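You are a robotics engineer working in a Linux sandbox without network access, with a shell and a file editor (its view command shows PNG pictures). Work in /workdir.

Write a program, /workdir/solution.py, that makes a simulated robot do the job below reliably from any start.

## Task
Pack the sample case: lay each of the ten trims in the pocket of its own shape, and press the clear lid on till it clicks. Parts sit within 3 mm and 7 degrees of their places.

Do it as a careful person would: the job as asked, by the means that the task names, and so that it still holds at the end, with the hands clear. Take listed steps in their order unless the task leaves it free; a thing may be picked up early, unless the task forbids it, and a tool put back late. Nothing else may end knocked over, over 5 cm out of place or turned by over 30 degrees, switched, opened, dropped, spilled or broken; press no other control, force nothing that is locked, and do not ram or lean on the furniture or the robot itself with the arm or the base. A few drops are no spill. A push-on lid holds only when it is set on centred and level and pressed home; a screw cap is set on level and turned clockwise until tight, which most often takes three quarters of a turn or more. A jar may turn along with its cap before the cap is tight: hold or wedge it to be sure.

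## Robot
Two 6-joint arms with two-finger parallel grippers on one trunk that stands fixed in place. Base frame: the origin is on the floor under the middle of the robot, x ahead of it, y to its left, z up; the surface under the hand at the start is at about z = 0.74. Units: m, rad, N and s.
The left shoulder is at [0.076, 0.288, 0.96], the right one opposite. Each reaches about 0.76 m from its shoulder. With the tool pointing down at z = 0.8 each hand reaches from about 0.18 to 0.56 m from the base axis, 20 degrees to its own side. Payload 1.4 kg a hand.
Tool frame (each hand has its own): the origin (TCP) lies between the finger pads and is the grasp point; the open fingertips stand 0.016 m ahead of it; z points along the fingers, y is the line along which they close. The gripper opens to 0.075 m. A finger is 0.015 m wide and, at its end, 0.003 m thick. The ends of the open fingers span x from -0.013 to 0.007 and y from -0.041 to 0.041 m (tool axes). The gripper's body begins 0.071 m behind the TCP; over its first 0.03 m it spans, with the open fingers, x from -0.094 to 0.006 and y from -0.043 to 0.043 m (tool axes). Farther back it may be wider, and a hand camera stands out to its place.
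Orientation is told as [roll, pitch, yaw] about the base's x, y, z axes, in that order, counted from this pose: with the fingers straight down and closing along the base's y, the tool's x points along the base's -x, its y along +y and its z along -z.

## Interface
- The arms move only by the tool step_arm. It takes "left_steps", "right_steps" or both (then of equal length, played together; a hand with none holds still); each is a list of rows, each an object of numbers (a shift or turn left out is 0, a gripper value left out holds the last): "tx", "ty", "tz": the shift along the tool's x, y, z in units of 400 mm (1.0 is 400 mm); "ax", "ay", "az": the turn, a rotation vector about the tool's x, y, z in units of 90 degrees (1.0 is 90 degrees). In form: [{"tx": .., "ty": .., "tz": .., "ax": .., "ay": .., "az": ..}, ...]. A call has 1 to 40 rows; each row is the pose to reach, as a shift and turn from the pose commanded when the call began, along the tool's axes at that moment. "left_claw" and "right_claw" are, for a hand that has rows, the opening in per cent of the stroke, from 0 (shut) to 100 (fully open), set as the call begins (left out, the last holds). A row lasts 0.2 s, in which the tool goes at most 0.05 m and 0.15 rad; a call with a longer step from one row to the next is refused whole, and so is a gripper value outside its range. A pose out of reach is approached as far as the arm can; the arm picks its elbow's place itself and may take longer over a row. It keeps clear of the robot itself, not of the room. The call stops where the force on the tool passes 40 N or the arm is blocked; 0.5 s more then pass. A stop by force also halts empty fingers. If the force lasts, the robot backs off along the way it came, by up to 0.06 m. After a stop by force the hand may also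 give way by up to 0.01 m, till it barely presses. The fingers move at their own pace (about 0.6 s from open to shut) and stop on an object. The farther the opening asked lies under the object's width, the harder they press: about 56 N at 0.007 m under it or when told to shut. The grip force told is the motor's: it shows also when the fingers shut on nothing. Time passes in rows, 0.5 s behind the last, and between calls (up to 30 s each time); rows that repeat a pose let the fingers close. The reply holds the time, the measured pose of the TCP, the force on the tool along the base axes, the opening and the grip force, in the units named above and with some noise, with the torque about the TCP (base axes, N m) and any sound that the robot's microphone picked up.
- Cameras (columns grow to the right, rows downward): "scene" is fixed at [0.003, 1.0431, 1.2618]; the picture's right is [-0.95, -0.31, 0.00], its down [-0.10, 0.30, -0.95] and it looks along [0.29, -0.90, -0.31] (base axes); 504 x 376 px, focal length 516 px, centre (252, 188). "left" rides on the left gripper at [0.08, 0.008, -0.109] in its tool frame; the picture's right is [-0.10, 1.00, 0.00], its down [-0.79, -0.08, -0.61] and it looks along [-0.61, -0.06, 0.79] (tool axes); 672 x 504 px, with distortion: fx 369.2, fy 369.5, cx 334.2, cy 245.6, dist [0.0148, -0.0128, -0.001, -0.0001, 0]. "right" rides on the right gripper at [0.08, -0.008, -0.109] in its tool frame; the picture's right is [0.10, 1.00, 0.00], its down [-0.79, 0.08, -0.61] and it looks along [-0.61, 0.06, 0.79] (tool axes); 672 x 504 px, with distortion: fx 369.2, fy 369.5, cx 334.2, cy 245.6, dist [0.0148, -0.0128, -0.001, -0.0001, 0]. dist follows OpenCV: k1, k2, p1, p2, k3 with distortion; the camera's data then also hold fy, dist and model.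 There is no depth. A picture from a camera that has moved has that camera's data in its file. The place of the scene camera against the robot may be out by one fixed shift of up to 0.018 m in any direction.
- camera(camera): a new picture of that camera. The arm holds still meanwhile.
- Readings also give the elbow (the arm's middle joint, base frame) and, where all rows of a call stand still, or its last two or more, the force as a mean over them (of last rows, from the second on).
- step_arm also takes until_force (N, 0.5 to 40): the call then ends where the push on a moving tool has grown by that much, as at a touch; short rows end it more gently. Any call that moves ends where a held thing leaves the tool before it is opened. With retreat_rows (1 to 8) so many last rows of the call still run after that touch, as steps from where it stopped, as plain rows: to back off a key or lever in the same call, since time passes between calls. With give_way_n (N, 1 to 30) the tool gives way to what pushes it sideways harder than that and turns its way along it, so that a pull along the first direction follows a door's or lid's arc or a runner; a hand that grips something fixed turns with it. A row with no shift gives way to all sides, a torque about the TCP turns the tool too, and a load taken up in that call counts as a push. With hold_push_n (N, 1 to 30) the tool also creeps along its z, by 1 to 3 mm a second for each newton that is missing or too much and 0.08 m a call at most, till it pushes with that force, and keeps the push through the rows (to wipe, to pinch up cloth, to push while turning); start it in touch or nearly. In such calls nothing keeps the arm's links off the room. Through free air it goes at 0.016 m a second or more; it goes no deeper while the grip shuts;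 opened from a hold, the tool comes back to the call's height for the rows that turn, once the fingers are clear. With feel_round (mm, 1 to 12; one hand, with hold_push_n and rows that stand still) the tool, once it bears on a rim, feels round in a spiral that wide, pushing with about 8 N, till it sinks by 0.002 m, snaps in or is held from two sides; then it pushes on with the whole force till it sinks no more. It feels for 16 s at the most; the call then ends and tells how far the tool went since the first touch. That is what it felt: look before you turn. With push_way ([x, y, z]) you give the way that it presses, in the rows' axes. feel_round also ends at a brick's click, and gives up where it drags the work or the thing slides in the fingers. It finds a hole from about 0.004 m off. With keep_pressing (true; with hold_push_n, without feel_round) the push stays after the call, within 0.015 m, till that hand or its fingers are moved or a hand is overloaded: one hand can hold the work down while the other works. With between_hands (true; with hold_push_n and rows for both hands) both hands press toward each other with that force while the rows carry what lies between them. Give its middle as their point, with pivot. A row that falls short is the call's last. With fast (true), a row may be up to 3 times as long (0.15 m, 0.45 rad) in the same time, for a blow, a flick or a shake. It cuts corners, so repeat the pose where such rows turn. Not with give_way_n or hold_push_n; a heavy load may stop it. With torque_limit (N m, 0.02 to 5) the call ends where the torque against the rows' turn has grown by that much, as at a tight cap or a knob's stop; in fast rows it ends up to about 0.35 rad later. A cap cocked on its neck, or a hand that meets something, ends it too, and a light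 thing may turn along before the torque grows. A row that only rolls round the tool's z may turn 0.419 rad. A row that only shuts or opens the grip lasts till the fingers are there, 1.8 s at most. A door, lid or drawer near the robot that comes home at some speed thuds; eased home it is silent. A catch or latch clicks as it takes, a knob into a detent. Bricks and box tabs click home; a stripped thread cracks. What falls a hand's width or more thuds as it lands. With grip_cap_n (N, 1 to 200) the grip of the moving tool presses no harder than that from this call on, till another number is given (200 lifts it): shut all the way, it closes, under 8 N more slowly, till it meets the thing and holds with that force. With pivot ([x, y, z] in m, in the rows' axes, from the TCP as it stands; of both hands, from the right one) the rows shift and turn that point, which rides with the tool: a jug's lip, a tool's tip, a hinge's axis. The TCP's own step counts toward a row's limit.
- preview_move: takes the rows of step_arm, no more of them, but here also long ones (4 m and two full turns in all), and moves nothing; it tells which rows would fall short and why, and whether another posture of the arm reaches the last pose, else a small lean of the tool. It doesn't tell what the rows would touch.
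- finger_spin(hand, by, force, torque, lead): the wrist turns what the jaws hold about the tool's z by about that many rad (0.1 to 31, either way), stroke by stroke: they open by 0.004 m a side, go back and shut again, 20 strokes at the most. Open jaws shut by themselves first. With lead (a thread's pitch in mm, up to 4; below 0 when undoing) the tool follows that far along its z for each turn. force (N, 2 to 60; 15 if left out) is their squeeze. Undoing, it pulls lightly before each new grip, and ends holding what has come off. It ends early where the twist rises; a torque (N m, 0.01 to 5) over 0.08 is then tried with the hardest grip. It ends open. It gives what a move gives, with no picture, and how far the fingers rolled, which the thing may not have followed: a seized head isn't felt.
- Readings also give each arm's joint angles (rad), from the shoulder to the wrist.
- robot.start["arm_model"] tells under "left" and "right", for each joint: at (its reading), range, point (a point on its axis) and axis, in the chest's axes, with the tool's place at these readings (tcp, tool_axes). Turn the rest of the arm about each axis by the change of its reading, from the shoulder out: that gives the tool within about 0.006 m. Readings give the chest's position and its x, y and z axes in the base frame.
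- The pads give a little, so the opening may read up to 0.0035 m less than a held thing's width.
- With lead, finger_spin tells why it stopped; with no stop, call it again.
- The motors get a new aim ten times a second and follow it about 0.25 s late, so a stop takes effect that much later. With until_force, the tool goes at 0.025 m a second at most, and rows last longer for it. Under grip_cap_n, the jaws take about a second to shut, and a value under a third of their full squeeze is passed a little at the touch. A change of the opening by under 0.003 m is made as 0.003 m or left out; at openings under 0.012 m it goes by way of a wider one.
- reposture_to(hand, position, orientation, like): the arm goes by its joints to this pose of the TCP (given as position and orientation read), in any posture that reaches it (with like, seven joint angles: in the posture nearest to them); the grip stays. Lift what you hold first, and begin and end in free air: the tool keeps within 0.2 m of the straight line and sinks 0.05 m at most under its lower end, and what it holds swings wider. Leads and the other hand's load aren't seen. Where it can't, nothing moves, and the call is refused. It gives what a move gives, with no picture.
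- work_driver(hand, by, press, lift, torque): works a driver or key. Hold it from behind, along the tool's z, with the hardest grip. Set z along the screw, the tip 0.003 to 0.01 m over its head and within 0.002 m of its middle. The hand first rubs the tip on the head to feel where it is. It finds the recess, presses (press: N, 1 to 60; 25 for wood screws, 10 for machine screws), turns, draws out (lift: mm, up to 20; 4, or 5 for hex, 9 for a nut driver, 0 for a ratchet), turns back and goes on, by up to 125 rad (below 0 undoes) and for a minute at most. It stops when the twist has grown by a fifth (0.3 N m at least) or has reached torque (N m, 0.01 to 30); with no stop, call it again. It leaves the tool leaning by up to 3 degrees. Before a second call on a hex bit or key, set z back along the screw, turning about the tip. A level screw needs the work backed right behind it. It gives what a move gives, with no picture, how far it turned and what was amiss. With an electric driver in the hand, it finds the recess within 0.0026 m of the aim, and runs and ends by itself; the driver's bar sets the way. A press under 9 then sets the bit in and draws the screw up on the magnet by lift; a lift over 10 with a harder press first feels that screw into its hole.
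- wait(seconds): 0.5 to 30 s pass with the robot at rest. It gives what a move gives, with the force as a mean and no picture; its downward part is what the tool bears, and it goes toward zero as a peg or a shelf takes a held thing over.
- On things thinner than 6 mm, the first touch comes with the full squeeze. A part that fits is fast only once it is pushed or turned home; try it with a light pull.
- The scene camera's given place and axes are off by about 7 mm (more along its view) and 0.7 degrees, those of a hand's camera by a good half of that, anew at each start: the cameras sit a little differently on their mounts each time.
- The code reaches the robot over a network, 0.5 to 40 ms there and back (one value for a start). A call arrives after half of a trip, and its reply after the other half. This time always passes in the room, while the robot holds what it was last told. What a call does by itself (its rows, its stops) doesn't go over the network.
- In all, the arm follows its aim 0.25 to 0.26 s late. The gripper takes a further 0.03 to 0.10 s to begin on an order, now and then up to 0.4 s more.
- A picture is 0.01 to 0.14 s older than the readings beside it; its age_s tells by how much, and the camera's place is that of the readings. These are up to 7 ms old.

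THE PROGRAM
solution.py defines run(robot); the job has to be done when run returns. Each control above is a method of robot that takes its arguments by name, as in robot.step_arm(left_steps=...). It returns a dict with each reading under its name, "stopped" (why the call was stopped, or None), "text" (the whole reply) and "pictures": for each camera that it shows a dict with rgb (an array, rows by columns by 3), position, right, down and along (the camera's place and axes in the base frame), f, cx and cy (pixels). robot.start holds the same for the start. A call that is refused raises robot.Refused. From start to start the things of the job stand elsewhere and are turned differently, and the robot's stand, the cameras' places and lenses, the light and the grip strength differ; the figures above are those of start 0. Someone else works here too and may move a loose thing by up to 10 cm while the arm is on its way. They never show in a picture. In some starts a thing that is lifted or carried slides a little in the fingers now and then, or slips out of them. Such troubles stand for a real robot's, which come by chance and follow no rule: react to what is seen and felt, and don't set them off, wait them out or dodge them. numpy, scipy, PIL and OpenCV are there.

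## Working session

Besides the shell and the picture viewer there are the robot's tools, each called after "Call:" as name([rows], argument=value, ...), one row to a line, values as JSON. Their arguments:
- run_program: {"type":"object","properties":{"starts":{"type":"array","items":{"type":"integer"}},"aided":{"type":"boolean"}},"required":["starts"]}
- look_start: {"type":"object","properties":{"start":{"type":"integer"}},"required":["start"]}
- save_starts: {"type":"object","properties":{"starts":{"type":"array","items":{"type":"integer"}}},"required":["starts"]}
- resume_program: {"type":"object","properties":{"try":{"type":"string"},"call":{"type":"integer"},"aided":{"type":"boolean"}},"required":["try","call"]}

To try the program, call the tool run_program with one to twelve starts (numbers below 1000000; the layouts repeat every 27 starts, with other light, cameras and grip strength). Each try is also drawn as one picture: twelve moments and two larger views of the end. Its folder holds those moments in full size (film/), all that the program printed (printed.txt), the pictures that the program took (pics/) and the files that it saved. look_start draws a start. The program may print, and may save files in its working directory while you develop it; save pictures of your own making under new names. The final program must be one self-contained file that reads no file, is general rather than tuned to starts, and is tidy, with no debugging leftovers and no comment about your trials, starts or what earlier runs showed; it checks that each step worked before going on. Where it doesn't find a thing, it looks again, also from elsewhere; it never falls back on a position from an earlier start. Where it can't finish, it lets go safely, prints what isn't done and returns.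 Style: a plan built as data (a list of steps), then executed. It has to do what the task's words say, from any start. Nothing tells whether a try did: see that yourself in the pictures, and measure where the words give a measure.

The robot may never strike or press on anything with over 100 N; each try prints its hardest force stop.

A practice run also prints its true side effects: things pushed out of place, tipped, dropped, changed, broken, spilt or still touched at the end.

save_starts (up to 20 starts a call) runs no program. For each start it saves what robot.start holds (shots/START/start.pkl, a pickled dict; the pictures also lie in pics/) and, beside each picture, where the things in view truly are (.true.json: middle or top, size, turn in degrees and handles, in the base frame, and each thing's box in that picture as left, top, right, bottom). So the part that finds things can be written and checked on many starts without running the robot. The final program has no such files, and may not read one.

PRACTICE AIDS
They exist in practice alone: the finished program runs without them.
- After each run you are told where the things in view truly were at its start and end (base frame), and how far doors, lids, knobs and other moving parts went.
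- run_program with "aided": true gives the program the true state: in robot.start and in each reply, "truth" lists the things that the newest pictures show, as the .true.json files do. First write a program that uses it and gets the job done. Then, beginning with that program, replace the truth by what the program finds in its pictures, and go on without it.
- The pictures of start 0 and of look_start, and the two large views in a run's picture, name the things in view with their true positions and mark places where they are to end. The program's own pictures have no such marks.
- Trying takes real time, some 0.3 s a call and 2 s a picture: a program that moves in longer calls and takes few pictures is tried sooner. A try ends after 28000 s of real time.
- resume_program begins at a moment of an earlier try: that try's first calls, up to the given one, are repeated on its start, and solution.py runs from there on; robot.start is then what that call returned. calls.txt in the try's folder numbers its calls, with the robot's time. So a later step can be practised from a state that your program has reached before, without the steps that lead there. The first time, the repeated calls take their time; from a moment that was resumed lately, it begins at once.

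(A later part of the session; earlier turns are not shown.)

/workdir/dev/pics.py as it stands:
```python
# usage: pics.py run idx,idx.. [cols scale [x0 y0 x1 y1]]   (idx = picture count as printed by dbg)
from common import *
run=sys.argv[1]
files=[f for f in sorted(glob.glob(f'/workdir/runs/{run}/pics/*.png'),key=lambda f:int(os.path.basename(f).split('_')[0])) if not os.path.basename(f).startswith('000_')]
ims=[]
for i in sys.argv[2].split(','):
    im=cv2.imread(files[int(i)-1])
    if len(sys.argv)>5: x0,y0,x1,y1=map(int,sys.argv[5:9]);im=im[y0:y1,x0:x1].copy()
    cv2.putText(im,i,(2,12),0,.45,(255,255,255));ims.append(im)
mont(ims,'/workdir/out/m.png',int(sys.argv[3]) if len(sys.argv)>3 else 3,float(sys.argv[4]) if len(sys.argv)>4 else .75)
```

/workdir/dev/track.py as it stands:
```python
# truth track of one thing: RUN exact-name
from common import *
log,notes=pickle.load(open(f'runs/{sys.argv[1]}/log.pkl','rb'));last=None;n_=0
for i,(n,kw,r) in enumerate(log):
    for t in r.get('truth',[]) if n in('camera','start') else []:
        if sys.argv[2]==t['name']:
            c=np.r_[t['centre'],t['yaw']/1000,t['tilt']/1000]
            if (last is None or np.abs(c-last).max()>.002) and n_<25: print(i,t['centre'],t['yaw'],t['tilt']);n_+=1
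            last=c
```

View /workdir/runs/040_start277/film.png

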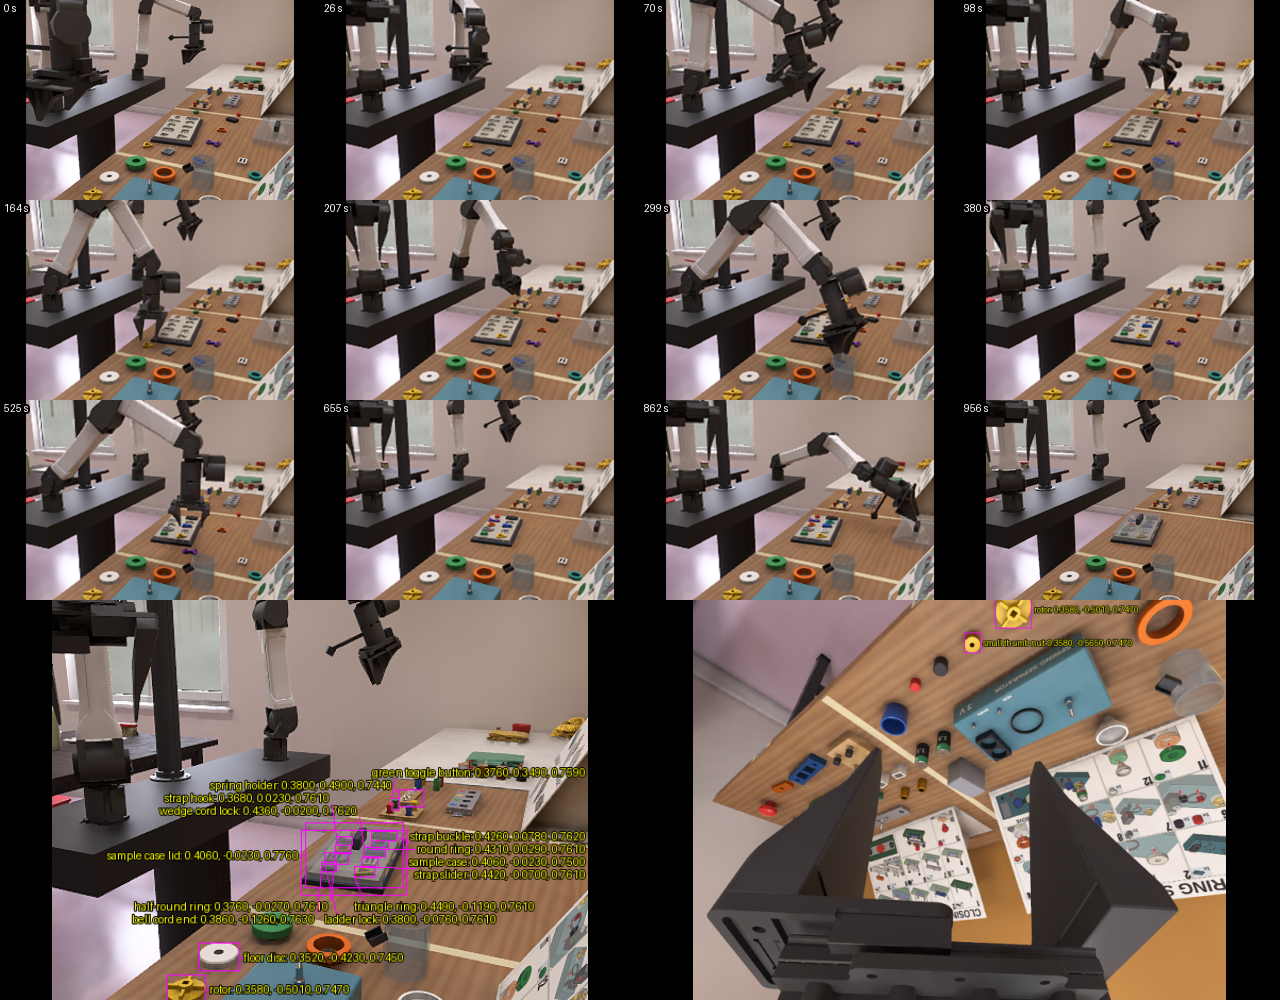

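Call:
run_program(starts=[288,289,290,291,295,296,274,276,279], aided=true)

```text
start 288: the program ran to its end; ended at 919 s after 652 calls; force stops 0; side effects: none; picture: runs/041_start288/film.png
truly, at the start (base frame, m): sample case middle [0.33, -0.06, 0.75], turned -90.0 degrees; strap buckle middle [0.495, 0.156, 0.746], turned 150.0 degrees; round ring middle [0.355, -0.318, 0.745], turned -77.0 degrees; wedge cord lock middle [0.227, -0.235, 0.746], turned 71.0 degrees; strap slider middle [0.536, 0.27, 0.745], turned 113.0 degrees; triangle ring middle [0.242, -0.289, 0.745], turned 85.0 degrees; oval cord lock middle [0.437, 0.108, 0.746], turned 102.0 degrees; strap hook middle [0.451, -0.243, 0.745], turned 160.0 degrees; half-round ring middle [0.211, 0.002, 0.745], turned 26.0 degrees; ladder lock middle [0.54, -0.252, 0.745], turned 7.0 degrees; bell cord end middle [0.25, 0.111, 0.747], turned 89.0 degrees; sample case lid middle [0.607, -0.035, 0.764], turned 49.0 degrees; toggle spring middle [0.28, 0.386, 0.753], turned -90.0 degrees; toggle spring middle [0.28, 0.422, 0.753], turned -90.0 degrees; toggle spring middle [0.28, 0.458, 0.753], turned -90.0 degrees; spring holder middle [0.28, 0.44, 0.744], turned -90.0 degrees
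truly, at the end (base frame, m): sample case middle [0.33, -0.061, 0.75], turned -90.0 degrees; strap buckle middle [0.36, 0.039, 0.762], turned -90.0 degrees; round ring middle [0.362, -0.01, 0.761], turned -62.0 degrees; wedge cord lock middle [0.36, -0.061, 0.762], turned -92.0 degrees; strap slider middle [0.361, -0.11, 0.761], turned 90.0 degrees; triangle ring middle [0.361, -0.161, 0.761], turned -90.0 degrees; oval cord lock middle [0.298, 0.039, 0.762], turned 90.0 degrees; strap hook middle [0.298, -0.01, 0.761], turned -90.0 degrees; half-round ring middle [0.298, -0.06, 0.761], turned -90.0 degrees; ladder lock middle [0.299, -0.111, 0.761], turned -90.0 degrees; bell cord end middle [0.298, -0.16, 0.763], turned -90.0 degrees; sample case lid middle [0.33, -0.061, 0.776], turned 90.0 degrees; spring holder middle [0.28, 0.44, 0.744], turned -90.0 degrees; floor disc middle [0.252, -0.473, 0.745], turned -90.0 degrees; drum hood middle [0.285, -0.387, 0.75], turned -90.0 degrees; small thumb nut middle [0.258, -0.615, 0.747], turned -90.0 degrees
the case is packed and closed

start 289: the program ran to its end; ended at 928 s after 644 calls; force stops 0; side effects: none; picture: runs/041_start289/film.png
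truly, at the start (base frame, m): sample case middle [0.33, 0.04, 0.75], turned -90.0 degrees; strap buckle middle [0.272, 0.226, 0.746], turned 112.0 degrees; round ring middle [0.416, -0.138, 0.745], turned 85.0 degrees; wedge cord lock middle [0.216, -0.053, 0.746], turned 91.0 degrees; strap slider middle [0.638, -0.002, 0.745], turned -161.0 degrees; triangle ring middle [0.285, -0.179, 0.745], turned 11.0 degrees; oval cord lock middle [0.448, 0.232, 0.746], turned 138.0 degrees; strap hook middle [0.587, -0.153, 0.745], turned -82.0 degrees; half-round ring middle [0.343, 0.267, 0.745], turned 61.0 degrees; ladder lock middle [0.531, -0.211, 0.745], turned -72.0 degrees; bell cord end middle [0.227, 0.292, 0.747], turned 174.0 degrees; sample case lid middle [0.522, 0.06, 0.764], turned -90.0 degrees; blue toggle button middle [0.324, 0.351, 0.759], turned -90.0 degrees; red toggle button middle [0.276, 0.351, 0.759], turned -90.0 degrees; drum hood middle [0.285, -0.287, 0.75], turned -90.0 degrees; button holder middle [0.3, 0.375, 0.745], turned -90.0 degrees
truly, at the end (base frame, m): sample case middle [0.319, 0.044, 0.75], turned -89.0 degrees; strap buckle middle [0.35, 0.144, 0.762], turned -89.0 degrees; round ring middle [0.35, 0.096, 0.761], turned -50.0 degrees; wedge cord lock middle [0.351, 0.044, 0.762], turned -90.0 degrees; strap slider middle [0.352, -0.006, 0.761], turned -89.0 degrees; triangle ring middle [0.353, -0.056, 0.761], turned -89.0 degrees; oval cord lock middle [0.287, 0.145, 0.762], turned 91.0 degrees; strap hook middle [0.287, 0.093, 0.761], turned -89.0 degrees; half-round ring middle [0.288, 0.044, 0.761], turned -89.0 degrees; ladder lock middle [0.29, -0.007, 0.761], turned -91.0 degrees; sample case lid middle [0.319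, 0.044, 0.776], turned -90.0 degrees; rotor middle [0.258, -0.451, 0.747], turned -70.0 degrees; toggle spring middle [0.28, 0.522, 0.753], turned -90.0 degrees; toggle spring middle [0.28, 0.558, 0.753], turned -90.0 degrees; toggle spring middle [0.28, 0.486, 0.753], turned -90.0 degrees; separator base middle [0.395, -0.505, 0.779], turned -90.0 degrees
lay the half-round ring in its pocket: stopped in row 12 (left hand): the held thing left the tool; the commanded pose is now the measured one
press the lid on: a pose is out of reach
press the lid on: stopped in row 5 (left hand): the held thing left the tool; the commanded pose is now the measured one
the case is packed and closed

start 290: the program ran to its end; ended at 860 s after 600 calls; force stops 0; side effects: none; picture: runs/041_start290/film.png
truly, at the start (base frame, m): sample case middle [0.323, 0.043, 0.75], turned -92.0 degrees; strap buckle middle [0.281, 0.267, 0.746], turned 5.0 degrees; round ring middle [0.339, -0.193, 0.745], turned 131.0 degrees; wedge cord lock middle [0.625, -0.193, 0.746], turned -51.0 degrees; strap slider middle [0.356, 0.221, 0.745], turned 172.0 degrees; triangle ring middle [0.446, -0.102, 0.745], turned 122.0 degrees; oval cord lock middle [0.544, 0.289, 0.746], turned -6.0 degrees; strap hook middle [0.205, -0.037, 0.745], turned -90.0 degrees; half-round ring middle [0.218, 0.231, 0.745], turned 161.0 degrees; ladder lock middle [0.259, -0.16, 0.745], turned -166.0 degrees; bell cord end middle [0.501, 0.427, 0.747], turned 9.0 degrees; sample case lid middle [0.628, 0.036, 0.764], turned -20.0 degrees; drum hood middle [0.285, -0.287, 0.75], turned -90.0 degrees; baffle ring middle [0.38, -0.31, 0.749], turned -90.0 degrees; separator drum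 middle [0.471, -0.308, 0.776], turned -140.0 degrees; red toggle button middle [0.276, 0.351, 0.759], turned -90.0 degrees
truly, at the end (base frame, m): sample case middle [0.322, 0.043, 0.75], turned -92.0 degrees; strap buckle middle [0.358, 0.143, 0.762], turned -92.0 degrees; round ring middle [0.355, 0.093, 0.761], turned -14.0 degrees; wedge cord lock middle [0.353, 0.041, 0.762], turned -93.0 degrees; strap slider middle [0.353, -0.007, 0.761], turned 88.0 degrees; triangle ring middle [0.353, -0.057, 0.761], turned -92.0 degrees; oval cord lock middle [0.294, 0.145, 0.762], turned 87.0 degrees; strap hook middle [0.292, 0.094, 0.761], turned -92.0 degrees; half-round ring middle [0.292, 0.046, 0.761], turned -91.0 degrees; ladder lock middle [0.289, -0.005, 0.761], turned -92.0 degrees; bell cord end middle [0.287, -0.055, 0.763], turned -92.0 degrees; sample case lid middle [0.322, 0.043, 0.776], turned 88.0 degrees; toggle spring middle [0.28, 0.522, 0.753], turned -90.0 degrees; toggle spring middle [0.28, 0.486, 0.753], turned -90.0 degrees; small thumb nut middle [0.258, -0.515, 0.747], turned -90.0 degrees; spring holder middle [0.28, 0.54, 0.744], turned -90.0 degrees
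the case is packed and closed

start 291: the program ran to its end; ended at 1868 s after 1220 calls; force stops 0; side effects: none; picture: runs/041_start291/film.png
truly, at the start (base frame, m): sample case middle [0.273, 0.029, 0.75], turned -88.0 degrees; strap buckle middle [0.395, 0.145, 0.746], turned -167.0 degrees; round ring middle [0.327, -0.184, 0.745], turned 69.0 degrees; wedge cord lock middle [0.571, -0.247, 0.746], turned 16.0 degrees; strap slider middle [0.559, 0.232, 0.745], turned 118.0 degrees; triangle ring middle [0.395, 0.06, 0.745], turned -49.0 degrees; oval cord lock middle [0.419, 0.294, 0.746], turned 73.0 degrees; strap hook middle [0.493, -0.208, 0.745], turned -137.0 degrees; half-round ring middle [0.408, 0.235, 0.745], turned -61.0 degrees; ladder lock middle [0.402, -0.133, 0.745], turned -102.0 degrees; bell cord end middle [0.347, 0.226, 0.747], turned 1.0 degrees; sample case lid middle [0.601, -0.015, 0.764], turned 32.0 degrees; drum hood middle [0.235, -0.287, 0.75], turned -90.0 degrees; separator drum middle [0.421, -0.308, 0.776], turned -140.0 degrees; baffle ring middle [0.33, -0.31, 0.749], turned -90.0 degrees; blue toggle button middle [0.274, 0.351, 0.759], turned -90.0 degrees
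truly, at the end (base frame, m): sample case middle [0.273, 0.029, 0.75], turned -88.0 degrees; strap buckle middle [0.3, 0.13, 0.762], turned -88.0 degrees; round ring middle [0.302, 0.081, 0.761], turned -71.0 degrees; wedge cord lock middle [0.304, 0.03, 0.762], turned -89.0 degrees; strap slider middle [0.305, -0.019, 0.761], turned 92.0 degrees; triangle ring middle [0.308, -0.069, 0.761], turned -88.0 degrees; oval cord lock middle [0.239, 0.129, 0.762], turned 92.0 degrees; strap hook middle [0.239, 0.077, 0.761], turned -88.0 degrees; half-round ring middle [0.241, 0.029, 0.761], turned -88.0 degrees; ladder lock middle [0.244, -0.021, 0.761], turned -88.0 degrees; bell cord end middle [0.246, -0.071, 0.763], turned -87.0 degrees; sample case lid middle [0.601, -0.015, 0.764], turned 32.0 degrees; separator base middle [0.345, -0.505, 0.779], turned -90.0 degrees; small thumb nut middle [0.208, -0.515, 0.747], turned -90.0 degrees; yellow toggle button middle [0.274, 0.399, 0.759], turned -90.0 degrees; green toggle button middle [0.226, 0.399, 0.759], turned -90.0 degrees
press the lid on: not every trim is in its pocket
lay the strap buckle in its pocket: the case is not where it was
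lay the strap slider in its pocket: the strap slider was not found
press the lid on: not every trim is in its pocket
lay the strap slider in its pocket: the strap slider was not found
press the lid on: not every trim is in its pocket
lay the strap slider in its pocket: the strap slider was not found
press the lid on: not every trim is in its pocket
not done: strap slider, lid

start 295: the program ran to its end; ended at 826 s after 563 calls; force stops 0; side effects: none; picture: runs/041_start295/film.png
truly, at the start (base frame, m): sample case middle [0.313, 0.011, 0.75], turned -79.0 degrees; strap buckle middle [0.264, 0.239, 0.746], turned 178.0 degrees; round ring middle [0.634, -0.163, 0.745], turned -19.0 degrees; wedge cord lock middle [0.343, -0.203, 0.746], turned -156.0 degrees; strap slider middle [0.476, 0.234, 0.745], turned 154.0 degrees; triangle ring middle [0.418, -0.196, 0.745], turned 3.0 degrees; oval cord lock middle [0.545, 0.208, 0.746], turned -154.0 degrees; strap hook middle [0.681, -0.064, 0.745], turned 124.0 degrees; half-round ring middle [0.388, 0.239, 0.745], turned -134.0 degrees; ladder lock middle [0.499, -0.149, 0.745], turned -57.0 degrees; bell cord end middle [0.476, 0.361, 0.747], turned 81.0 degrees; sample case lid middle [0.502, 0.04, 0.764], turned -90.0 degrees; drum hood middle [0.285, -0.287, 0.75], turned -90.0 degrees; baffle ring middle [0.38, -0.31, 0.749], turned -90.0 degrees; separator drum middle [0.471, -0.308, 0.776], turned -140.0 degrees; blue toggle button middle [0.324, 0.351, 0.759], turned -90.0 degrees
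truly, at the end (base frame, m): sample case middle [0.313, 0.011, 0.75], turned -79.0 degrees; strap buckle middle [0.324, 0.116, 0.762], turned -79.0 degrees; round ring middle [0.333, 0.065, 0.761], turned 51.0 degrees; wedge cord lock middle [0.343, 0.016, 0.762], turned -80.0 degrees; strap slider middle [0.352, -0.032, 0.761], turned 101.0 degrees; triangle ring middle [0.363, -0.08, 0.761], turned -79.0 degrees; oval cord lock middle [0.262, 0.104, 0.762], turned 101.0 degrees; strap hook middle [0.272, 0.054, 0.761], turned -79.0 degrees; half-round ring middle [0.282, 0.004, 0.761], turned -79.0 degrees; ladder lock middle [0.294, -0.044, 0.761], turned -80.0 degrees; bell cord end middle [0.301, -0.092, 0.763], turned -79.0 degrees; sample case lid middle [0.313, 0.011, 0.776], turned 101.0 degrees; small thumb nut middle [0.258, -0.515, 0.747], turned -90.0 degrees; green toggle button middle [0.276, 0.399, 0.759], turned -90.0 degrees; rotor middle [0.258, -0.451, 0.747], turned -70.0 degrees; yellow toggle button middle [0.324, 0.399, 0.759], turned -90.0 degrees
lay the strap buckle in its pocket: the hand does not get down to the strap buckle
the case is packed and closed

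start 296: the program ran to its end; ended at 972 s after 687 calls; force stops 0; side effects: none; picture: runs/041_start296/film.png
truly, at the start (base frame, m): sample case middle [0.373, 0.017, 0.75], turned -87.0 degrees; strap buckle middle [0.441, 0.238, 0.746], turned -144.0 degrees; round ring middle [0.608, -0.192, 0.745], turned -3.0 degrees; wedge cord lock middle [0.327, -0.179, 0.746], turned -133.0 degrees; strap slider middle [0.648, 0.108, 0.745], turned 132.0 degrees; triangle ring middle [0.367, -0.241, 0.745], turned -164.0 degrees; oval cord lock middle [0.568, 0.326, 0.746], turned -110.0 degrees; strap hook middle [0.49, -0.183, 0.745], turned 45.0 degrees; half-round ring middle [0.319, 0.22, 0.745], turned 61.0 degrees; ladder lock middle [0.704, -0.254, 0.745], turned -175.0 degrees; bell cord end middle [0.584, 0.26, 0.747], turned -20.0 degrees; sample case lid middle [0.539, -0.003, 0.764], turned -90.0 degrees; drum hood middle [0.335, -0.337, 0.75], turned -90.0 degrees; baffle ring middle [0.43, -0.36, 0.749], turned -90.0 degrees; red toggle button middle [0.326, 0.301, 0.759], turned -90.0 degrees; separator drum middle [0.521, -0.358, 0.776], turned -140.0 degrees
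truly, at the end (base frame, m): sample case middle [0.373, 0.017, 0.75], turned -87.0 degrees; strap buckle middle [0.398, 0.117, 0.762], turned -88.0 degrees; round ring middle [0.402, 0.068, 0.761], turned 74.0 degrees; wedge cord lock middle [0.403, 0.019, 0.762], turned -88.0 degrees; strap slider middle [0.405, -0.032, 0.761], turned 92.0 degrees; triangle ring middle [0.41, -0.083, 0.761], turned -87.0 degrees; oval cord lock middle [0.337, 0.115, 0.762], turned -87.0 degrees; strap hook middle [0.337, 0.066, 0.761], turned -87.0 degrees; half-round ring middle [0.34, 0.016, 0.761], turned -87.0 degrees; ladder lock middle [0.344, -0.035, 0.761], turned -88.0 degrees; bell cord end middle [0.345, -0.085, 0.763], turned -87.0 degrees; sample case lid middle [0.373, 0.017, 0.776], turned -88.0 degrees; rotor middle [0.308, -0.501, 0.747], turned -70.0 degrees; toggle spring middle [0.33, 0.508, 0.753], turned -90.0 degrees; toggle spring middle [0.33, 0.544, 0.753], turned -90.0 degrees; toggle spring middle [0.33, 0.472, 0.753], turned -90.0 degrees
lay the wedge cord lock in its pocket: stopped in row 12 (right hand): the held thing left the tool; the commanded pose is now the measured one
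the case is packed and closed

start 274: the program ran to its end; ended at 894 s after 629 calls; force stops 0; side effects: none; picture: runs/041_start274/film.png
truly, at the start (base frame, m): sample case middle [0.356, 0.076, 0.75], turned -76.0 degrees; strap buckle middle [0.324, 0.28, 0.746], turned -158.0 degrees; round ring middle [0.36, -0.168, 0.745], turned -90.0 degrees; wedge cord lock middle [0.67, 0.014, 0.746], turned 155.0 degrees; strap slider middle [0.519, 0.149, 0.745], turned -73.0 degrees; triangle ring middle [0.457, -0.117, 0.745], turned 91.0 degrees; oval cord lock middle [0.26, 0.311, 0.746], turned 102.0 degrees; strap hook middle [0.31, -0.167, 0.745], turned -179.0 degrees; half-round ring middle [0.578, 0.222, 0.745], turned 172.0 degrees; ladder lock middle [0.631, -0.198, 0.745], turned 79.0 degrees; bell cord end middle [0.571, 0.129, 0.747], turned -115.0 degrees; sample case lid middle [0.559, -0.031, 0.764], turned -90.0 degrees; drum hood middle [0.335, -0.287, 0.75], turned -90.0 degrees; red toggle button middle [0.326, 0.351, 0.759], turned -90.0 degrees; blue toggle button middle [0.374, 0.351, 0.759], turned -90.0 degrees; baffle ring middle [0.43, -0.31, 0.749], turned -90.0 degrees
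truly, at the end (base frame, m): sample case middle [0.355, 0.076, 0.75], turned -76.0 degrees; strap buckle middle [0.361, 0.18, 0.762], turned -77.0 degrees; round ring middle [0.373, 0.132, 0.761], turned 118.0 degrees; wedge cord lock middle [0.386, 0.084, 0.762], turned -77.0 degrees; strap slider middle [0.398, 0.035, 0.761], turned -76.0 degrees; triangle ring middle [0.41, -0.015, 0.761], turned -76.0 degrees; oval cord lock middle [0.3, 0.166, 0.762], turned 104.0 degrees; strap hook middle [0.313, 0.118, 0.761], turned -76.0 degrees; half-round ring middle [0.325, 0.07, 0.761], turned -76.0 degrees; ladder lock middle [0.337, 0.021, 0.761], turned -77.0 degrees; bell cord end middle [0.347, -0.029, 0.763], turned -77.0 degrees; sample case lid middle [0.355, 0.076, 0.776], turned -77.0 degrees; small thumb nut middle [0.308, -0.515, 0.747], turned -90.0 degrees; green toggle button middle [0.326, 0.399, 0.759], turned -90.0 degrees; rotor middle [0.308, -0.451, 0.747], turned -70.0 degrees; yellow toggle button middle [0.374, 0.399, 0.759], turned -90.0 degrees
the case is packed and closed

start 276: the program ran to its end; ended at 876 s after 625 calls; force stops 0; side effects: none; picture: runs/041_start276/film.png
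truly, at the start (base frame, m): sample case middle [0.256, 0.121, 0.75], turned 91.0 degrees; strap buckle middle [0.459, 0.314, 0.746], turned 2.0 degrees; round ring middle [0.337, -0.059, 0.745], turned -79.0 degrees; wedge cord lock middle [0.502, -0.169, 0.746], turned 24.0 degrees; strap slider middle [0.342, 0.294, 0.745], turned -117.0 degrees; triangle ring middle [0.267, -0.073, 0.745], turned -77.0 degrees; oval cord lock middle [0.395, 0.285, 0.746], turned -168.0 degrees; strap hook middle [0.47, -0.077, 0.745], turned 44.0 degrees; half-round ring middle [0.618, -0.006, 0.745], turned -31.0 degrees; ladder lock middle [0.621, -0.112, 0.745], turned -149.0 degrees; bell cord end middle [0.386, 0.2, 0.747], turned -18.0 degrees; sample case lid middle [0.494, 0.114, 0.764], turned -90.0 degrees; small thumb nut middle [0.258, -0.465, 0.747], turned -90.0 degrees; rotor middle [0.258, -0.401, 0.747], turned -70.0 degrees; separator base middle [0.395, -0.455, 0.779], turned -90.0 degrees; floor disc middle [0.252, -0.323, 0.745], turned -90.0 degrees
truly, at the end (base frame, m): sample case middle [0.256, 0.121, 0.75], turned 91.0 degrees; strap buckle middle [0.226, 0.021, 0.762], turned 91.0 degrees; round ring middle [0.225, 0.07, 0.761], turned -160.0 degrees; wedge cord lock middle [0.224, 0.121, 0.762], turned 91.0 degrees; strap slider middle [0.224, 0.172, 0.761], turned -89.0 degrees; triangle ring middle [0.221, 0.222, 0.761], turned 91.0 degrees; oval cord lock middle [0.288, 0.023, 0.762], turned 89.0 degrees; strap hook middle [0.289, 0.072, 0.761], turned 91.0 degrees; half-round ring middle [0.287, 0.121, 0.761], turned 92.0 degrees; ladder lock middle [0.285, 0.173, 0.761], turned 90.0 degrees; bell cord end middle [0.285, 0.222, 0.763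], turned 92.0 degrees; sample case lid middle [0.256, 0.121, 0.776], turned -89.0 degrees; green toggle button middle [0.276, 0.449, 0.759], turned -90.0 degrees; red toggle button middle [0.276, 0.401, 0.759], turned -90.0 degrees; blue toggle button middle [0.324, 0.401, 0.759], turned -90.0 degrees; small thumb nut middle [0.258, -0.465, 0.747], turned -90.0 degrees
the case is packed and closed

start 279: the program ran to its end; ended at 874 s after 614 calls; force stops 0; side effects: none; picture: runs/041_start279/film.png
truly, at the start (base frame, m): sample case middle [0.343, 0.08, 0.75], turned -88.0 degrees; strap buckle middle [0.531, 0.288, 0.746], turned 78.0 degrees; round ring middle [0.211, 0.043, 0.745], turned -51.0 degrees; wedge cord lock middle [0.518, -0.153, 0.746], turned 15.0 degrees; strap slider middle [0.664, 0.18, 0.745], turned -52.0 degrees; triangle ring middle [0.308, -0.156, 0.745], turned 167.0 degrees; oval cord lock middle [0.274, 0.254, 0.746], turned 17.0 degrees; strap hook middle [0.665, 0.101, 0.745], turned 136.0 degrees; half-round ring middle [0.393, 0.365, 0.745], turned -80.0 degrees; ladder lock middle [0.637, -0.13, 0.745], turned 151.0 degrees; bell cord end middle [0.34, 0.298, 0.747], turned -104.0 degrees; sample case lid middle [0.502, 0.09, 0.764], turned -90.0 degrees; drum hood middle [0.285, -0.237, 0.75], turned -90.0 degrees; baffle ring middle [0.38, -0.26, 0.749], turned -90.0 degrees; separator drum middle [0.471, -0.258, 0.776], turned -140.0 degrees; floor disc middle [0.252, -0.323, 0.745], turned -90.0 degrees
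truly, at the end (base frame, m): sample case middle [0.344, 0.08, 0.75], turned -88.0 degrees; strap buckle middle [0.37, 0.18, 0.762], turned -88.0 degrees; round ring middle [0.373, 0.13, 0.761], turned -80.0 degrees; wedge cord lock middle [0.375, 0.08, 0.762], turned -89.0 degrees; strap slider middle [0.376, 0.031, 0.761], turned -89.0 degrees; triangle ring middle [0.378, -0.02, 0.761], turned -89.0 degrees; oval cord lock middle [0.31, 0.178, 0.762], turned -88.0 degrees; strap hook middle [0.309, 0.129, 0.761], turned -88.0 degrees; half-round ring middle [0.314, 0.078, 0.761], turned -88.0 degrees; ladder lock middle [0.314, 0.029, 0.761], turned -89.0 degrees; bell cord end middle [0.316, -0.021, 0.763], turned -88.0 degrees; sample case lid middle [0.344, 0.08, 0.776], turned 91.0 degrees; green toggle button middle [0.276, 0.449, 0.759], turned -90.0 degrees; yellow toggle button middle [0.324, 0.449, 0.759], turned -90.0 degrees; red toggle button middle [0.276, 0.401, 0.759], turned -90.0 degrees; blue toggle button middle [0.324, 0.401, 0.759], turned -90.0 degrees
lay the wedge cord lock in its pocket: the lid is not where it was
the case is packed and closed
```

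```bash
cd /workdir && export PYTHONPATH=$PYTHONPATH:dev; grep -n -E "slider|FAILED|case searched|NO VIEW" runs/041_start291/dbg.txt | cut -c1-190 | head -70
```

```text
11:126s c91 p26 found strap slider 0.8822 [0.557 0.2328 0.7397] 118 0.0019
183:531s c374 p82 MOVE strap slider left 10 0 firm direct 2.345
185:547s c380 p83   refit strap slider 1 1 1 [-1.4 -1.4 -0.2 -1.3 -0.3 -3.8]
187:551s c383 p84   refit strap slider 1 1 1 [0.4 0.4 -0.6 -2.6 -0.3 3.6]
200:578s c405 p88   seated strap slider 1 1 1 [1.4 -0.2 -0.2 -9.6 -3.3 4.7] True
240:721s c501 p104   case searched 0.73 187 [4.9 67 0.3 27.6 39.4 12.8]
242:726s c506 p105   case searched 1 296 [-3.4 -65 0.5 1.5 -2.2 -11.9]
245:742s c514 p106   case searched 0.71 165 [0.5 53.2 0.5 44.9 -8.4 3138.5]
247:748s c517 p107   case searched 0.72 164 [1.2 54.7 -0.3 0.8 7.7 1.6]
258:757s c523 p109   seated strap slider 7 0.59 1 [1.4 0.3 0.4 6.7 0.4 0.7] True
260:757s c523 p109 FAILED press the lid on not every trim is in its pocket
264:788s c539 p112   case searched 0.63 921 [-0.1 0.3 -0.1 -6.3 -5.4 -3140.9]
266:794s c542 p113   case searched 0.68 773 [0.2 1.2 0.6 -0.2 6.8 3141.6]
268:800s c545 p114   case searched 0.5 665 [-1.4 -0.3 0.3 0.6 -4.5 -3141]
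270:804s c548 p115   case searched 0.67 495 [-1.7 -1.1 0.6 -1.5 -4.3 -3139.8]
273:820s c556 p116   case searched 0.59 712 [1 1.1 -0.4 2.5 -2.2 -3141.3]
275:826s c559 p117   case searched 0.52 494 [-1 1.4 -0.9 -2 3.5 -3141.3]
277:832s c562 p118   case searched 0.58 561 [-1.5 0.6 0 5 2.9 3141.3]
279:836s c565 p119   case searched 0.49 598 [-0.8 -0.1 -0.6 -1.3 0.8 3139.2]
280:836s c565 p119 FAILED lay the strap buckle in its pocket the case is not where it was
283:859s c575 p120   case searched 0.69 1050 [0.3 -0.4 0.4 3.3 2.6 3141]
285:866s c580 p121   case searched 0.7 1019 [-1.7 1.6 1 -5.4 -2.3 -3141.1]
345:1458s c954 p204 FAILED lay the strap slider in its pocket the strap slider was not found
363:1514s c982 p210 FAILED press the lid on not every trim is in its pocket
366:1627s c1069 p229 FAILED lay the strap slider in its pocket the strap slider was not found
374:1676s c1094 p234   case searched 0.45 204 [-1.9 -1.1 -0.1 -1.7 1.5 -0.3]
387:1692s c1105 p237 FAILED press the lid on not every trim is in its pocket
390:1804s c1190 p256 FAILED lay the strap slider in its pocket the strap slider was not found
408:1860s c1218 p262 FAILED press the lid on not every trim is in its pocket
```

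```bash
cd /workdir && export PYTHONPATH=$PYTHONPATH:dev && awk '/MOVE lid/{p=1} p' runs/041_start289/dbg.txt | cut -c1-170 | head -70; python dev/track.py 041_start289 "sample case" | tail; python dev/track.py 041_start289 "sample case lid" | tail -20
```

```text
706s c506 p104 MOVE lid left -24 90 firm relay 3.3497
716s c509 p105   refit lid 1 1 0.59 [0.3 -0.4 0.5 -0.2 1 -0.2]
721s c511 p105   landed [1.2 -1.5 4.9] dq [-1 -14 10 -9 1 6] lag [-5 33 5 -5 12 8]
727s c513 p105   landed [0.1 0.1 1.2] dq [1 0 -5 5 2 -3] lag [-6 31 12 -12 10 12]
727s c514 p106   refit lid 0.99 0.99 0.56 [0.2 1.8 0 -1.3 1.1 -0.2]
732s c516 p106   landed [-1 -0.3 -0.4] dq [1 0 4 -2 -6 -7] lag [-7 30 5 -7 17 17]
733s c518 p106   gripped 0.0156 0.016 49.8
738s c525 p107   held 0.97 0.97 0.35 [0.2 0.1 0.7 3 1.7 -3]
743s c527 p107   landed [-1.1 2.9 -6.1] dq [0 8 -1 2 25 1] lag [-5 18 12 -12 -37 11]
748s c529 p107   landed [-0.3 0.3 1.9] dq [0 3 -15 16 4 -5] lag [-6 17 26 -28 -26 16]
751s c534 p108   refit lid 0.96 0.96 0.59 [0.2 0.5 -0.8 3.1 -1.1 -6.2]
751s c534 p108 MOVE lid left -12 90 firm direct 0.1982
753s c537 p109   refit lid 0.99 0.99 0.51 [0 -0.2 -0.1 2.4 -0.3 -0.2]
753s c537 p109 SETBACK a pose is out of reach
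753s c537 p109 FAILED press the lid on a pose is out of reach
764s c542 p110   case 1 276 [-2 -1 -0.7 -4.4 0.5 -0.9]
768s c545 p111   case 1 220 [0 -0.3 0.5 -1.6 3.2 -1]
773s c548 p112   case 1 311 [1.7 0.5 -0.4 2.4 -0.3 0.7]
778s c551 p113   case 1 270 [0.9 0.6 0.9 1.4 -0.9 1.4]
784s c554 p113   sync True [5 10 -16 16 -3 5]
793s c559 p114   case 1 273 [-1.4 -1 0.4 -0.2 -1.5 1.6]
798s c562 p115   case 1 288 [0.2 -0.1 -0.5 1.4 -0.4 -3.4]
803s c565 p116   case 1 244 [0.6 -0.3 -0.4 -1.2 0.6 0]
806s c568 p117   case 1 239 [0.3 0.4 0.2 -0.1 -0.5 1.1]
806s c568 p117   seated bell cord end 3 0.98 0.94 [-0.8 -0.7 0.4 2.4 6.8 -41] True
806s c568 p117   seated strap buckle 4 0.93 0.98 [0.1 -0.1 0.2 -3 -3.6 3.5] True
806s c568 p117   seated triangle ring 5 0.99 1 [0.4 -1 0.3 1.1 -0.4 -0.8] True
806s c568 p117   seated half-round ring 8 0.96 1 [-0.5 -0.7 0.4 1.3 -2 6.5] True
806s c568 p117   seated wedge cord lock 8 0.95 1 [0.5 0.9 0.3 0.7 -2.8 4.2] True
806s c568 p117   seated round ring 6 0.96 0.99 [-0.2 -1.1 0.3 0.9 -0.6 0] True
806s c568 p117   seated oval cord lock 6 0.97 0.98 [1.3 0.4 0.3 -2.4 4.3 0.8] True
806s c568 p117   seated ladder lock 7 0.95 0.99 [0.6 -0.6 0.4 0.5 -1.7 -28.5] True
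806s c568 p117   seated strap hook 6 0.97 1 [0.9 -0.8 0.6 -0.5 -4.3 -3.2] True
806s c568 p117   seated strap slider 7 0.99 0.99 [-0.9 0.4 0.4 -4.8 -1.2 5.9] True
806s c568 p117 MOVE lid left 0 75 loose relay 4.1306
824s c573 p117   sync True [-2 2 11 0 1 4]
833s c578 p118   refit lid 0.97 0.97 0.72 [0.1 -0.7 0.8 -2 0.5 -1.5]
838s c580 p118   landed [0.5 -1.3 2.3] dq [0 -5 0 0 -3 -3] lag [-6 29 11 -10 -13 15]
838s c581 p119   refit lid 0.98 0.89 0.61 [1.7 1.5 0.4 2.8 0.7 0.7]
843s c583 p119   landed [-0.3 0.3 -1] dq [1 0 3 -2 1 -1] lag [-6 28 7 -8 -14 16]
845s c585 p119   gripped 0.0159 0.0197 50.3
846s c587 p119 SETBACK stopped in row 5 (left hand): the held thing left the tool; the commanded pose is now the measured one
846s c587 p119 FAILED press the lid on stopped in row 5 (left hand): the held thing left the tool; the commanded pose is now the measured one
849s c590 p119   sync True [0 2 -4 2 0 0]
856s c593 p120 found lid 0.8292 [0.5032 0.125 0.7384] 67 0.0076
856s c593 p120 MOVE lid right 35 90 firm direct 2.2312
862s c596 p120   sync True [3 3 -7 18 -2 4]
874s c603 p121   refit lid 0.92 0.92 0.74 [0 1.2 0 -4 -1 -5.5]
879s c605 p121   landed [0.3 0.7 3.6] dq [1 -1 -12 11 -2 2] lag [6 27 19 -18 -11 -14]
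879s c606 p122   refit lid 0.93 0.86 0.72 [-0.9 1.7 0.4 2.7 3.5 2.4]
884s c608 p122   landed [-1.9 0.3 -1.8] dq [3 -1 8 -4 -6 -4] lag [3 29 9 -12 -5 -9]
890s c610 p122   landed [0.9 0.4 2.3] dq [-1 -5 3 -4 -1 -2] lag [6 33 10 -10 -7 -9]
895s c612 p122   landed [-0.8 0.3 1] dq [0 -7 10 -5 4 3] lag [5 36 2 -8 -12 -13]
896s c614 p122   gripped 0.0156 0.016 49.8
903s c621 p123   held 0.36 0.15 0.5 [0.3 -0.1 -0.3 -1.4 31.5 4.7]
903s c621 p123   held again True 0.76 0.55 [2 1 -4.1 -2.7 -38.8 39.6]
903s c621 p123   case 0.11 21 [-0.3 0 -0.3 0.3 -0.7 -9]
903s c621 p123   case searched 1 201 [-5.5 -11.3 -0.6 -4.4 -0.2 12.4]
908s c623 p123   landed [-2 -3.5 -6] dq [-1 16 -6 19 -3 2] lag [7 13 17 -31 -8 -14]
908s c624 p124   held 0.84 0.35 0.53 [-1.5 -0.8 -0.7 4.5 35.3 -32.7]
908s c624 p124   held again False 0.85 0.53 [-1.5 -0.8 -0.7 4.6 35.4 -32.9]
908s c624 p124   case 0.99 194 [-0.4 -0.7 0.3 -3.4 1.8 1.8]
914s c626 p124   landed [-0.8 0.3 1.1] dq [1 -3 -1 4 -2 -5] lag [5 19 17 -32 -6 -8]
914s c627 p125   held 0.9 0.38 0.53 [-0.1 -0.9 -0.8 3.6 35 -32.1]
914s c627 p125   held again False 0.89 0.53 [-1.4 -0.9 -0.8 3.5 35.4 -32.2]
914s c627 p125   over seat [1.3 0.2 1.9 -0.4 0.6 -4.7] tips 35.9 slack -31.0022
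915s c629 p125   press 0.012 0.6 -3 8.5 False
916s c631 p125   press 0.024 -2.2 -5.9 16.1 False
916s c633 p125 HEARD snap
916s c633 p125   press 0.036 -3.9 -10.9 24.8 True
0 [0.33, 0.04, 0.75] -90.0 0
593 [0.319, 0.044, 0.75] -89.0 0
0 [0.522, 0.06, 0.764] -90.0 0
525 [0.499, 0.123, 0.816] -103.0 2
534 [0.506, 0.123, 0.764] -103.0 0
593 [0.503, 0.125, 0.764] -113.0 0
621 [0.33, 0.029, 0.823] -91.0 3
624 [0.319, 0.039, 0.794] -91.0 4
627 [0.319, 0.044, 0.777] -90.0 0
```

```bash
cd /workdir && export PYTHONPATH=$PYTHONPATH:dev && sed -n '232,262p;283,346p' runs/041_start291/dbg.txt | cut -c1-150; python dev/pics.py 041_start291 103,104,105,106,107,108 3 0.7
```

```text
691s c480 p100   case 0.92 141 [0.2 0.5 -0.3 0.1 0.5 -0.9]
691s c480 p100   over seat [-1.1 0.2 -0.1 1.9 12.2 -7.8] tips 6.2 slack 0.4394
694s c485 p101   case 0.99 144 [0.2 -0.6 -0.8 -0.7 -1.1 -0.4]
694s c485 p101   seated wedge cord lock 1 0.97 1 [-0.9 0.3 -0.3 6.2 3.5 -8.8] True
704s c490 p101   sync True [-4 13 -18 15 1 2]
711s c495 p102   case 1 266 [0.1 -0.4 -0.3 2.5 -2.8 -3.6]
716s c498 p103   case 0.99 272 [-1.2 0 -0.1 -0.3 0.7 2.4]
721s c501 p104   case 0.43 128 [1.9 2.1 0 0.7 0.3 -0.1]
721s c501 p104   case searched 0.73 187 [4.9 67 0.3 27.6 39.4 12.8]
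726s c506 p105   case 0.2 49 [-2.4 -1.1 0.4 0.5 0.3 -11.7]
726s c506 p105   case searched 1 296 [-3.4 -65 0.5 1.5 -2.2 -11.9]
734s c509 p105   sync True [-1 6 -10 19 0 2]
742s c514 p106   case 0.47 155 [-2.2 -1.1 -0.4 -0.3 0.9 -1.2]
742s c514 p106   case searched 0.71 165 [0.5 53.2 0.5 44.9 -8.4 3138.5]
748s c517 p107   case 0.18 46 [-0.3 1 0.2 -0.2 -0.4 -1]
748s c517 p107   case searched 0.72 164 [1.2 54.7 -0.3 0.8 7.7 1.6]
752s c520 p108   case 0.91 232 [0.6 -0.2 -0.6 0.7 -0.8 0.1]
757s c523 p109   case 0.98 286 [0.8 -0.6 -0.1 -1.2 -1 0.4]
757s c523 p109   seated round ring 7 0.55 1 [-0.7 -0.8 0.4 6.3 2.5 0] True
757s c523 p109   seated bell cord end 5 0.42 1 [-0.4 -0.3 -0.4 7.6 8.2 0.2] True
757s c523 p109   seated half-round ring 8 0.51 1 [-1 -1.3 0.4 11.8 -2.7 11.9] True
757s c523 p109   seated oval cord lock 3 0.73 1 [1.5 0.7 0.6 6.4 0 1.7] True
757s c523 p109   seated strap buckle 2 0.35 1 [0.4 -2.1 3.7 1 0.3 10.8] False
757s c523 p109   seated ladder lock 6 0.46 0.97 [-1.8 -1.1 0.4 -4.7 -9.7 25.6] True
757s c523 p109   seated triangle ring 6 0.53 0.96 [-1 -1.1 0.6 5.3 6.6 9.8] True
757s c523 p109   seated strap hook 6 0.46 1 [0.1 -1.6 0.7 -4.4 -1.6 -1.9] True
757s c523 p109   seated strap slider 7 0.59 1 [1.4 0.3 0.4 6.7 0.4 0.7] True
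757s c523 p109   seated wedge cord lock 8 0.51 0.99 [-0.4 0.2 0.5 -1.9 -4.1 -7.5] True
757s c523 p109 FAILED press the lid on not every trim is in its pocket
773s c531 p111 found round ring 0.74 [0.3 0.0795 0.7589] 0 0.0358
780s c534 p111   sync True [0 4 -11 14 1 3]
859s c575 p120   case searched 0.69 1050 [0.3 -0.4 0.4 3.3 2.6 3141]
866s c580 p121   case 0.36 518 [-1.8 1.4 0.4 2.2 1.7 0]
866s c580 p121   case searched 0.7 1019 [-1.7 1.6 1 -5.4 -2.3 -3141.1]
898s c599 p126 found bell cord end 0.6707 [0.2444 -0.0671 0.7595] -86 0.0396
904s c602 p126   sync True [3 6 -11 21 0 3]
913s c607 p127   case 0.56 448 [-2.8 1.8 1 1.4 1.1 -0.7]
918s c610 p128   case 0.59 492 [2 -0.9 0.7 -0.9 -0.2 -0.5]
923s c613 p129   case 0.59 708 [-1 1.7 -0.5 1.3 2.3 -0.8]
923s c613 p129   seated bell cord end 3 0.28 1 [-8.2 2.4 3.5 -3.2 11.3 17.4] False
934s c618 p129   sync True [-2 2 -6 3 2 0]
940s c621 p130 found bell cord end 0.8342 [0.2442 -0.0708 0.7589] -87 0.0276
946s c624 p130   sync True [1 5 -5 20 -3 0]
955s c629 p131   case 0.56 438 [-1.1 -0.7 1.1 0.8 0.7 1.4]
960s c632 p132   case 0.58 475 [2.3 -0.8 0.6 0 -0.4 -0.9]
965s c635 p133   case 0.59 693 [-1 1.5 -0.1 1.5 2.2 -0.4]
965s c635 p133   seated bell cord end 3 0.88 1 [-1.4 0.4 0.2 0 -11.7 12.8] True
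976s c640 p133   sync True [0 3 -7 14 2 1]
989s c645 p134 found half-round ring 0.6941 [0.2423 0.0311 0.7577] -88 0.0065
993s c648 p135   case 0.71 766 [0.3 -0.1 0 1.8 -1.6 1.3]
998s c653 p136   case 0.64 626 [0.1 -0.7 0.1 2.5 -2.7 0.1]
998s c653 p136   seated half-round ring 2 1 1 [-1.2 -1.3 0.6 0.9 1.6 11.5] True
1005s c659 p138 found ladder lock 0.7278 [0.2415 -0.0188 0.7577] -88 0.0049
1011s c662 p138   sync True [1 6 -8 21 -1 2]
1020s c667 p139   case 0.6 485 [-1.6 -0.9 0.6 1.3 2.5 2.9]
1025s c670 p140   case 0.65 524 [2.1 -0.2 0.1 0.9 -0.6 -2.9]
1030s c673 p141   case 0.62 592 [-0.7 1.6 -0.2 2.3 1.7 -1]
1030s c673 p141   seated ladder lock 3 0.95 1 [-1.4 -0.9 0.3 0.9 0.1 6.3] True
1040s c678 p141   sync True [-2 3 -3 3 0 0]
1051s c683 p142 found triangle ring 0.7429 [0.3076 -0.0638 0.7608] -88 0.0115
1063s c688 p142   sync True [0 3 -5 19 -2 2]
1071s c693 p143   case 0.61 241 [-1.1 -0.6 -0.5 -1.1 -1.2 -1]
1076s c696 p144   case 0.72 499 [1.9 -0.9 0.5 0.9 -2.6 1.7]
1076s c696 p144   seated triangle ring 2 0.54 1 [-3.8 3.2 0.8 -10 33 26] False
1084s c699 p144   sync True [1 2 9 0 1 -2]
1089s c702 p145 found triangle ring 0.7714 [0.303 -0.0709 0.759] 154 0.0808
1095s c705 p145   sync True [0 -1 -1 14 -2 1]
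1104s c710 p146   case 0.72 234 [-2 1.8 0.1 -1.8 -0.7 0.1]
1107s c713 p147   case 0.66 343 [1 -1 -0.5 1 0.6 -0.3]
1107s c713 p147   seated triangle ring 2 0.98 1 [-0.8 -1.2 0.2 -3.2 -6.1 8.4] True
1110s c716 p148 found strap hook 0.7533 [0.2382 0.0772 0.757] -88 0.0127
1118s c719 p148   sync True [-1 2 2 1 2 3]
1133s c726 p149   case 0.74 511 [0.3 0.8 0.9 2.6 -1.6 1.5]
1138s c729 p150   case 0.67 468 [-0.3 -1.7 0.4 0.6 -0.1 -0.5]
1141s c732 p151   case 0.72 495 [1.1 0.4 -0.2 -1.1 0.6 0]
1141s c732 p151   seated strap hook 3 0.98 1 [0.3 -1.5 0.6 2.1 0.5 0.7] True
1222s c789 p165   sync True [3 7 -11 21 0 -2]
1267s c826 p173   sync True [-2 7 -14 7 3 2]
1278s c831 p174 found wedge cord lock 0.7343 [0.3057 0.0331 0.7587] -87 0.0289
1283s c834 p175   case 0.78 334 [-2 -0.2 0.1 -2 1.3 -1.5]
1285s c837 p176   case 0.69 393 [1 0.1 -0.5 -0.5 0.5 0.9]
1290s c840 p177   case 0.69 483 [0.7 0.2 0.5 -0.2 -0.4 1.1]
1290s c840 p177   seated wedge cord lock 3 0.9 1 [-0.2 0.2 0.5 10.2 -6.4 -1.5] True
1298s c843 p177   sync True [1 5 -8 19 -1 -2]
1330s c859 p180   sync True [2 3 -7 17 0 2]
1342s c864 p181 found strap buckle 0.6609 [0.3021 0.1314 0.7585] -90 0.0654
1346s c867 p182   case 0.87 349 [-0.5 0 -0.7 2 -3 0]
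1351s c870 p183   case 1 279 [0.6 -0.1 -0.1 -0.5 -1.4 -0.8]
1351s c870 p183   seated strap buckle 2 0.97 1 [-0.5 -1 0.5 0.8 -0.7 1.3] True
1357s c873 p184   case 0.93 356 [-1.5 0.6 0 2.9 -1.7 -0.4]
1362s c876 p185   case 0.99 301 [0.3 -1.2 0.1 -0.2 -0.5 -0.7]
1362s c876 p185   seated round ring 2 0.93 1 [-0.2 0.8 0.4 -12.1 3.1 0] True
1420s c920 p196   sync True [2 11 -13 25 2 5]
1458s c954 p204 FAILED lay the strap slider in its pocket the strap slider was not found
1465s c957 p204   sync True [-1 11 -13 5 2 3]
```

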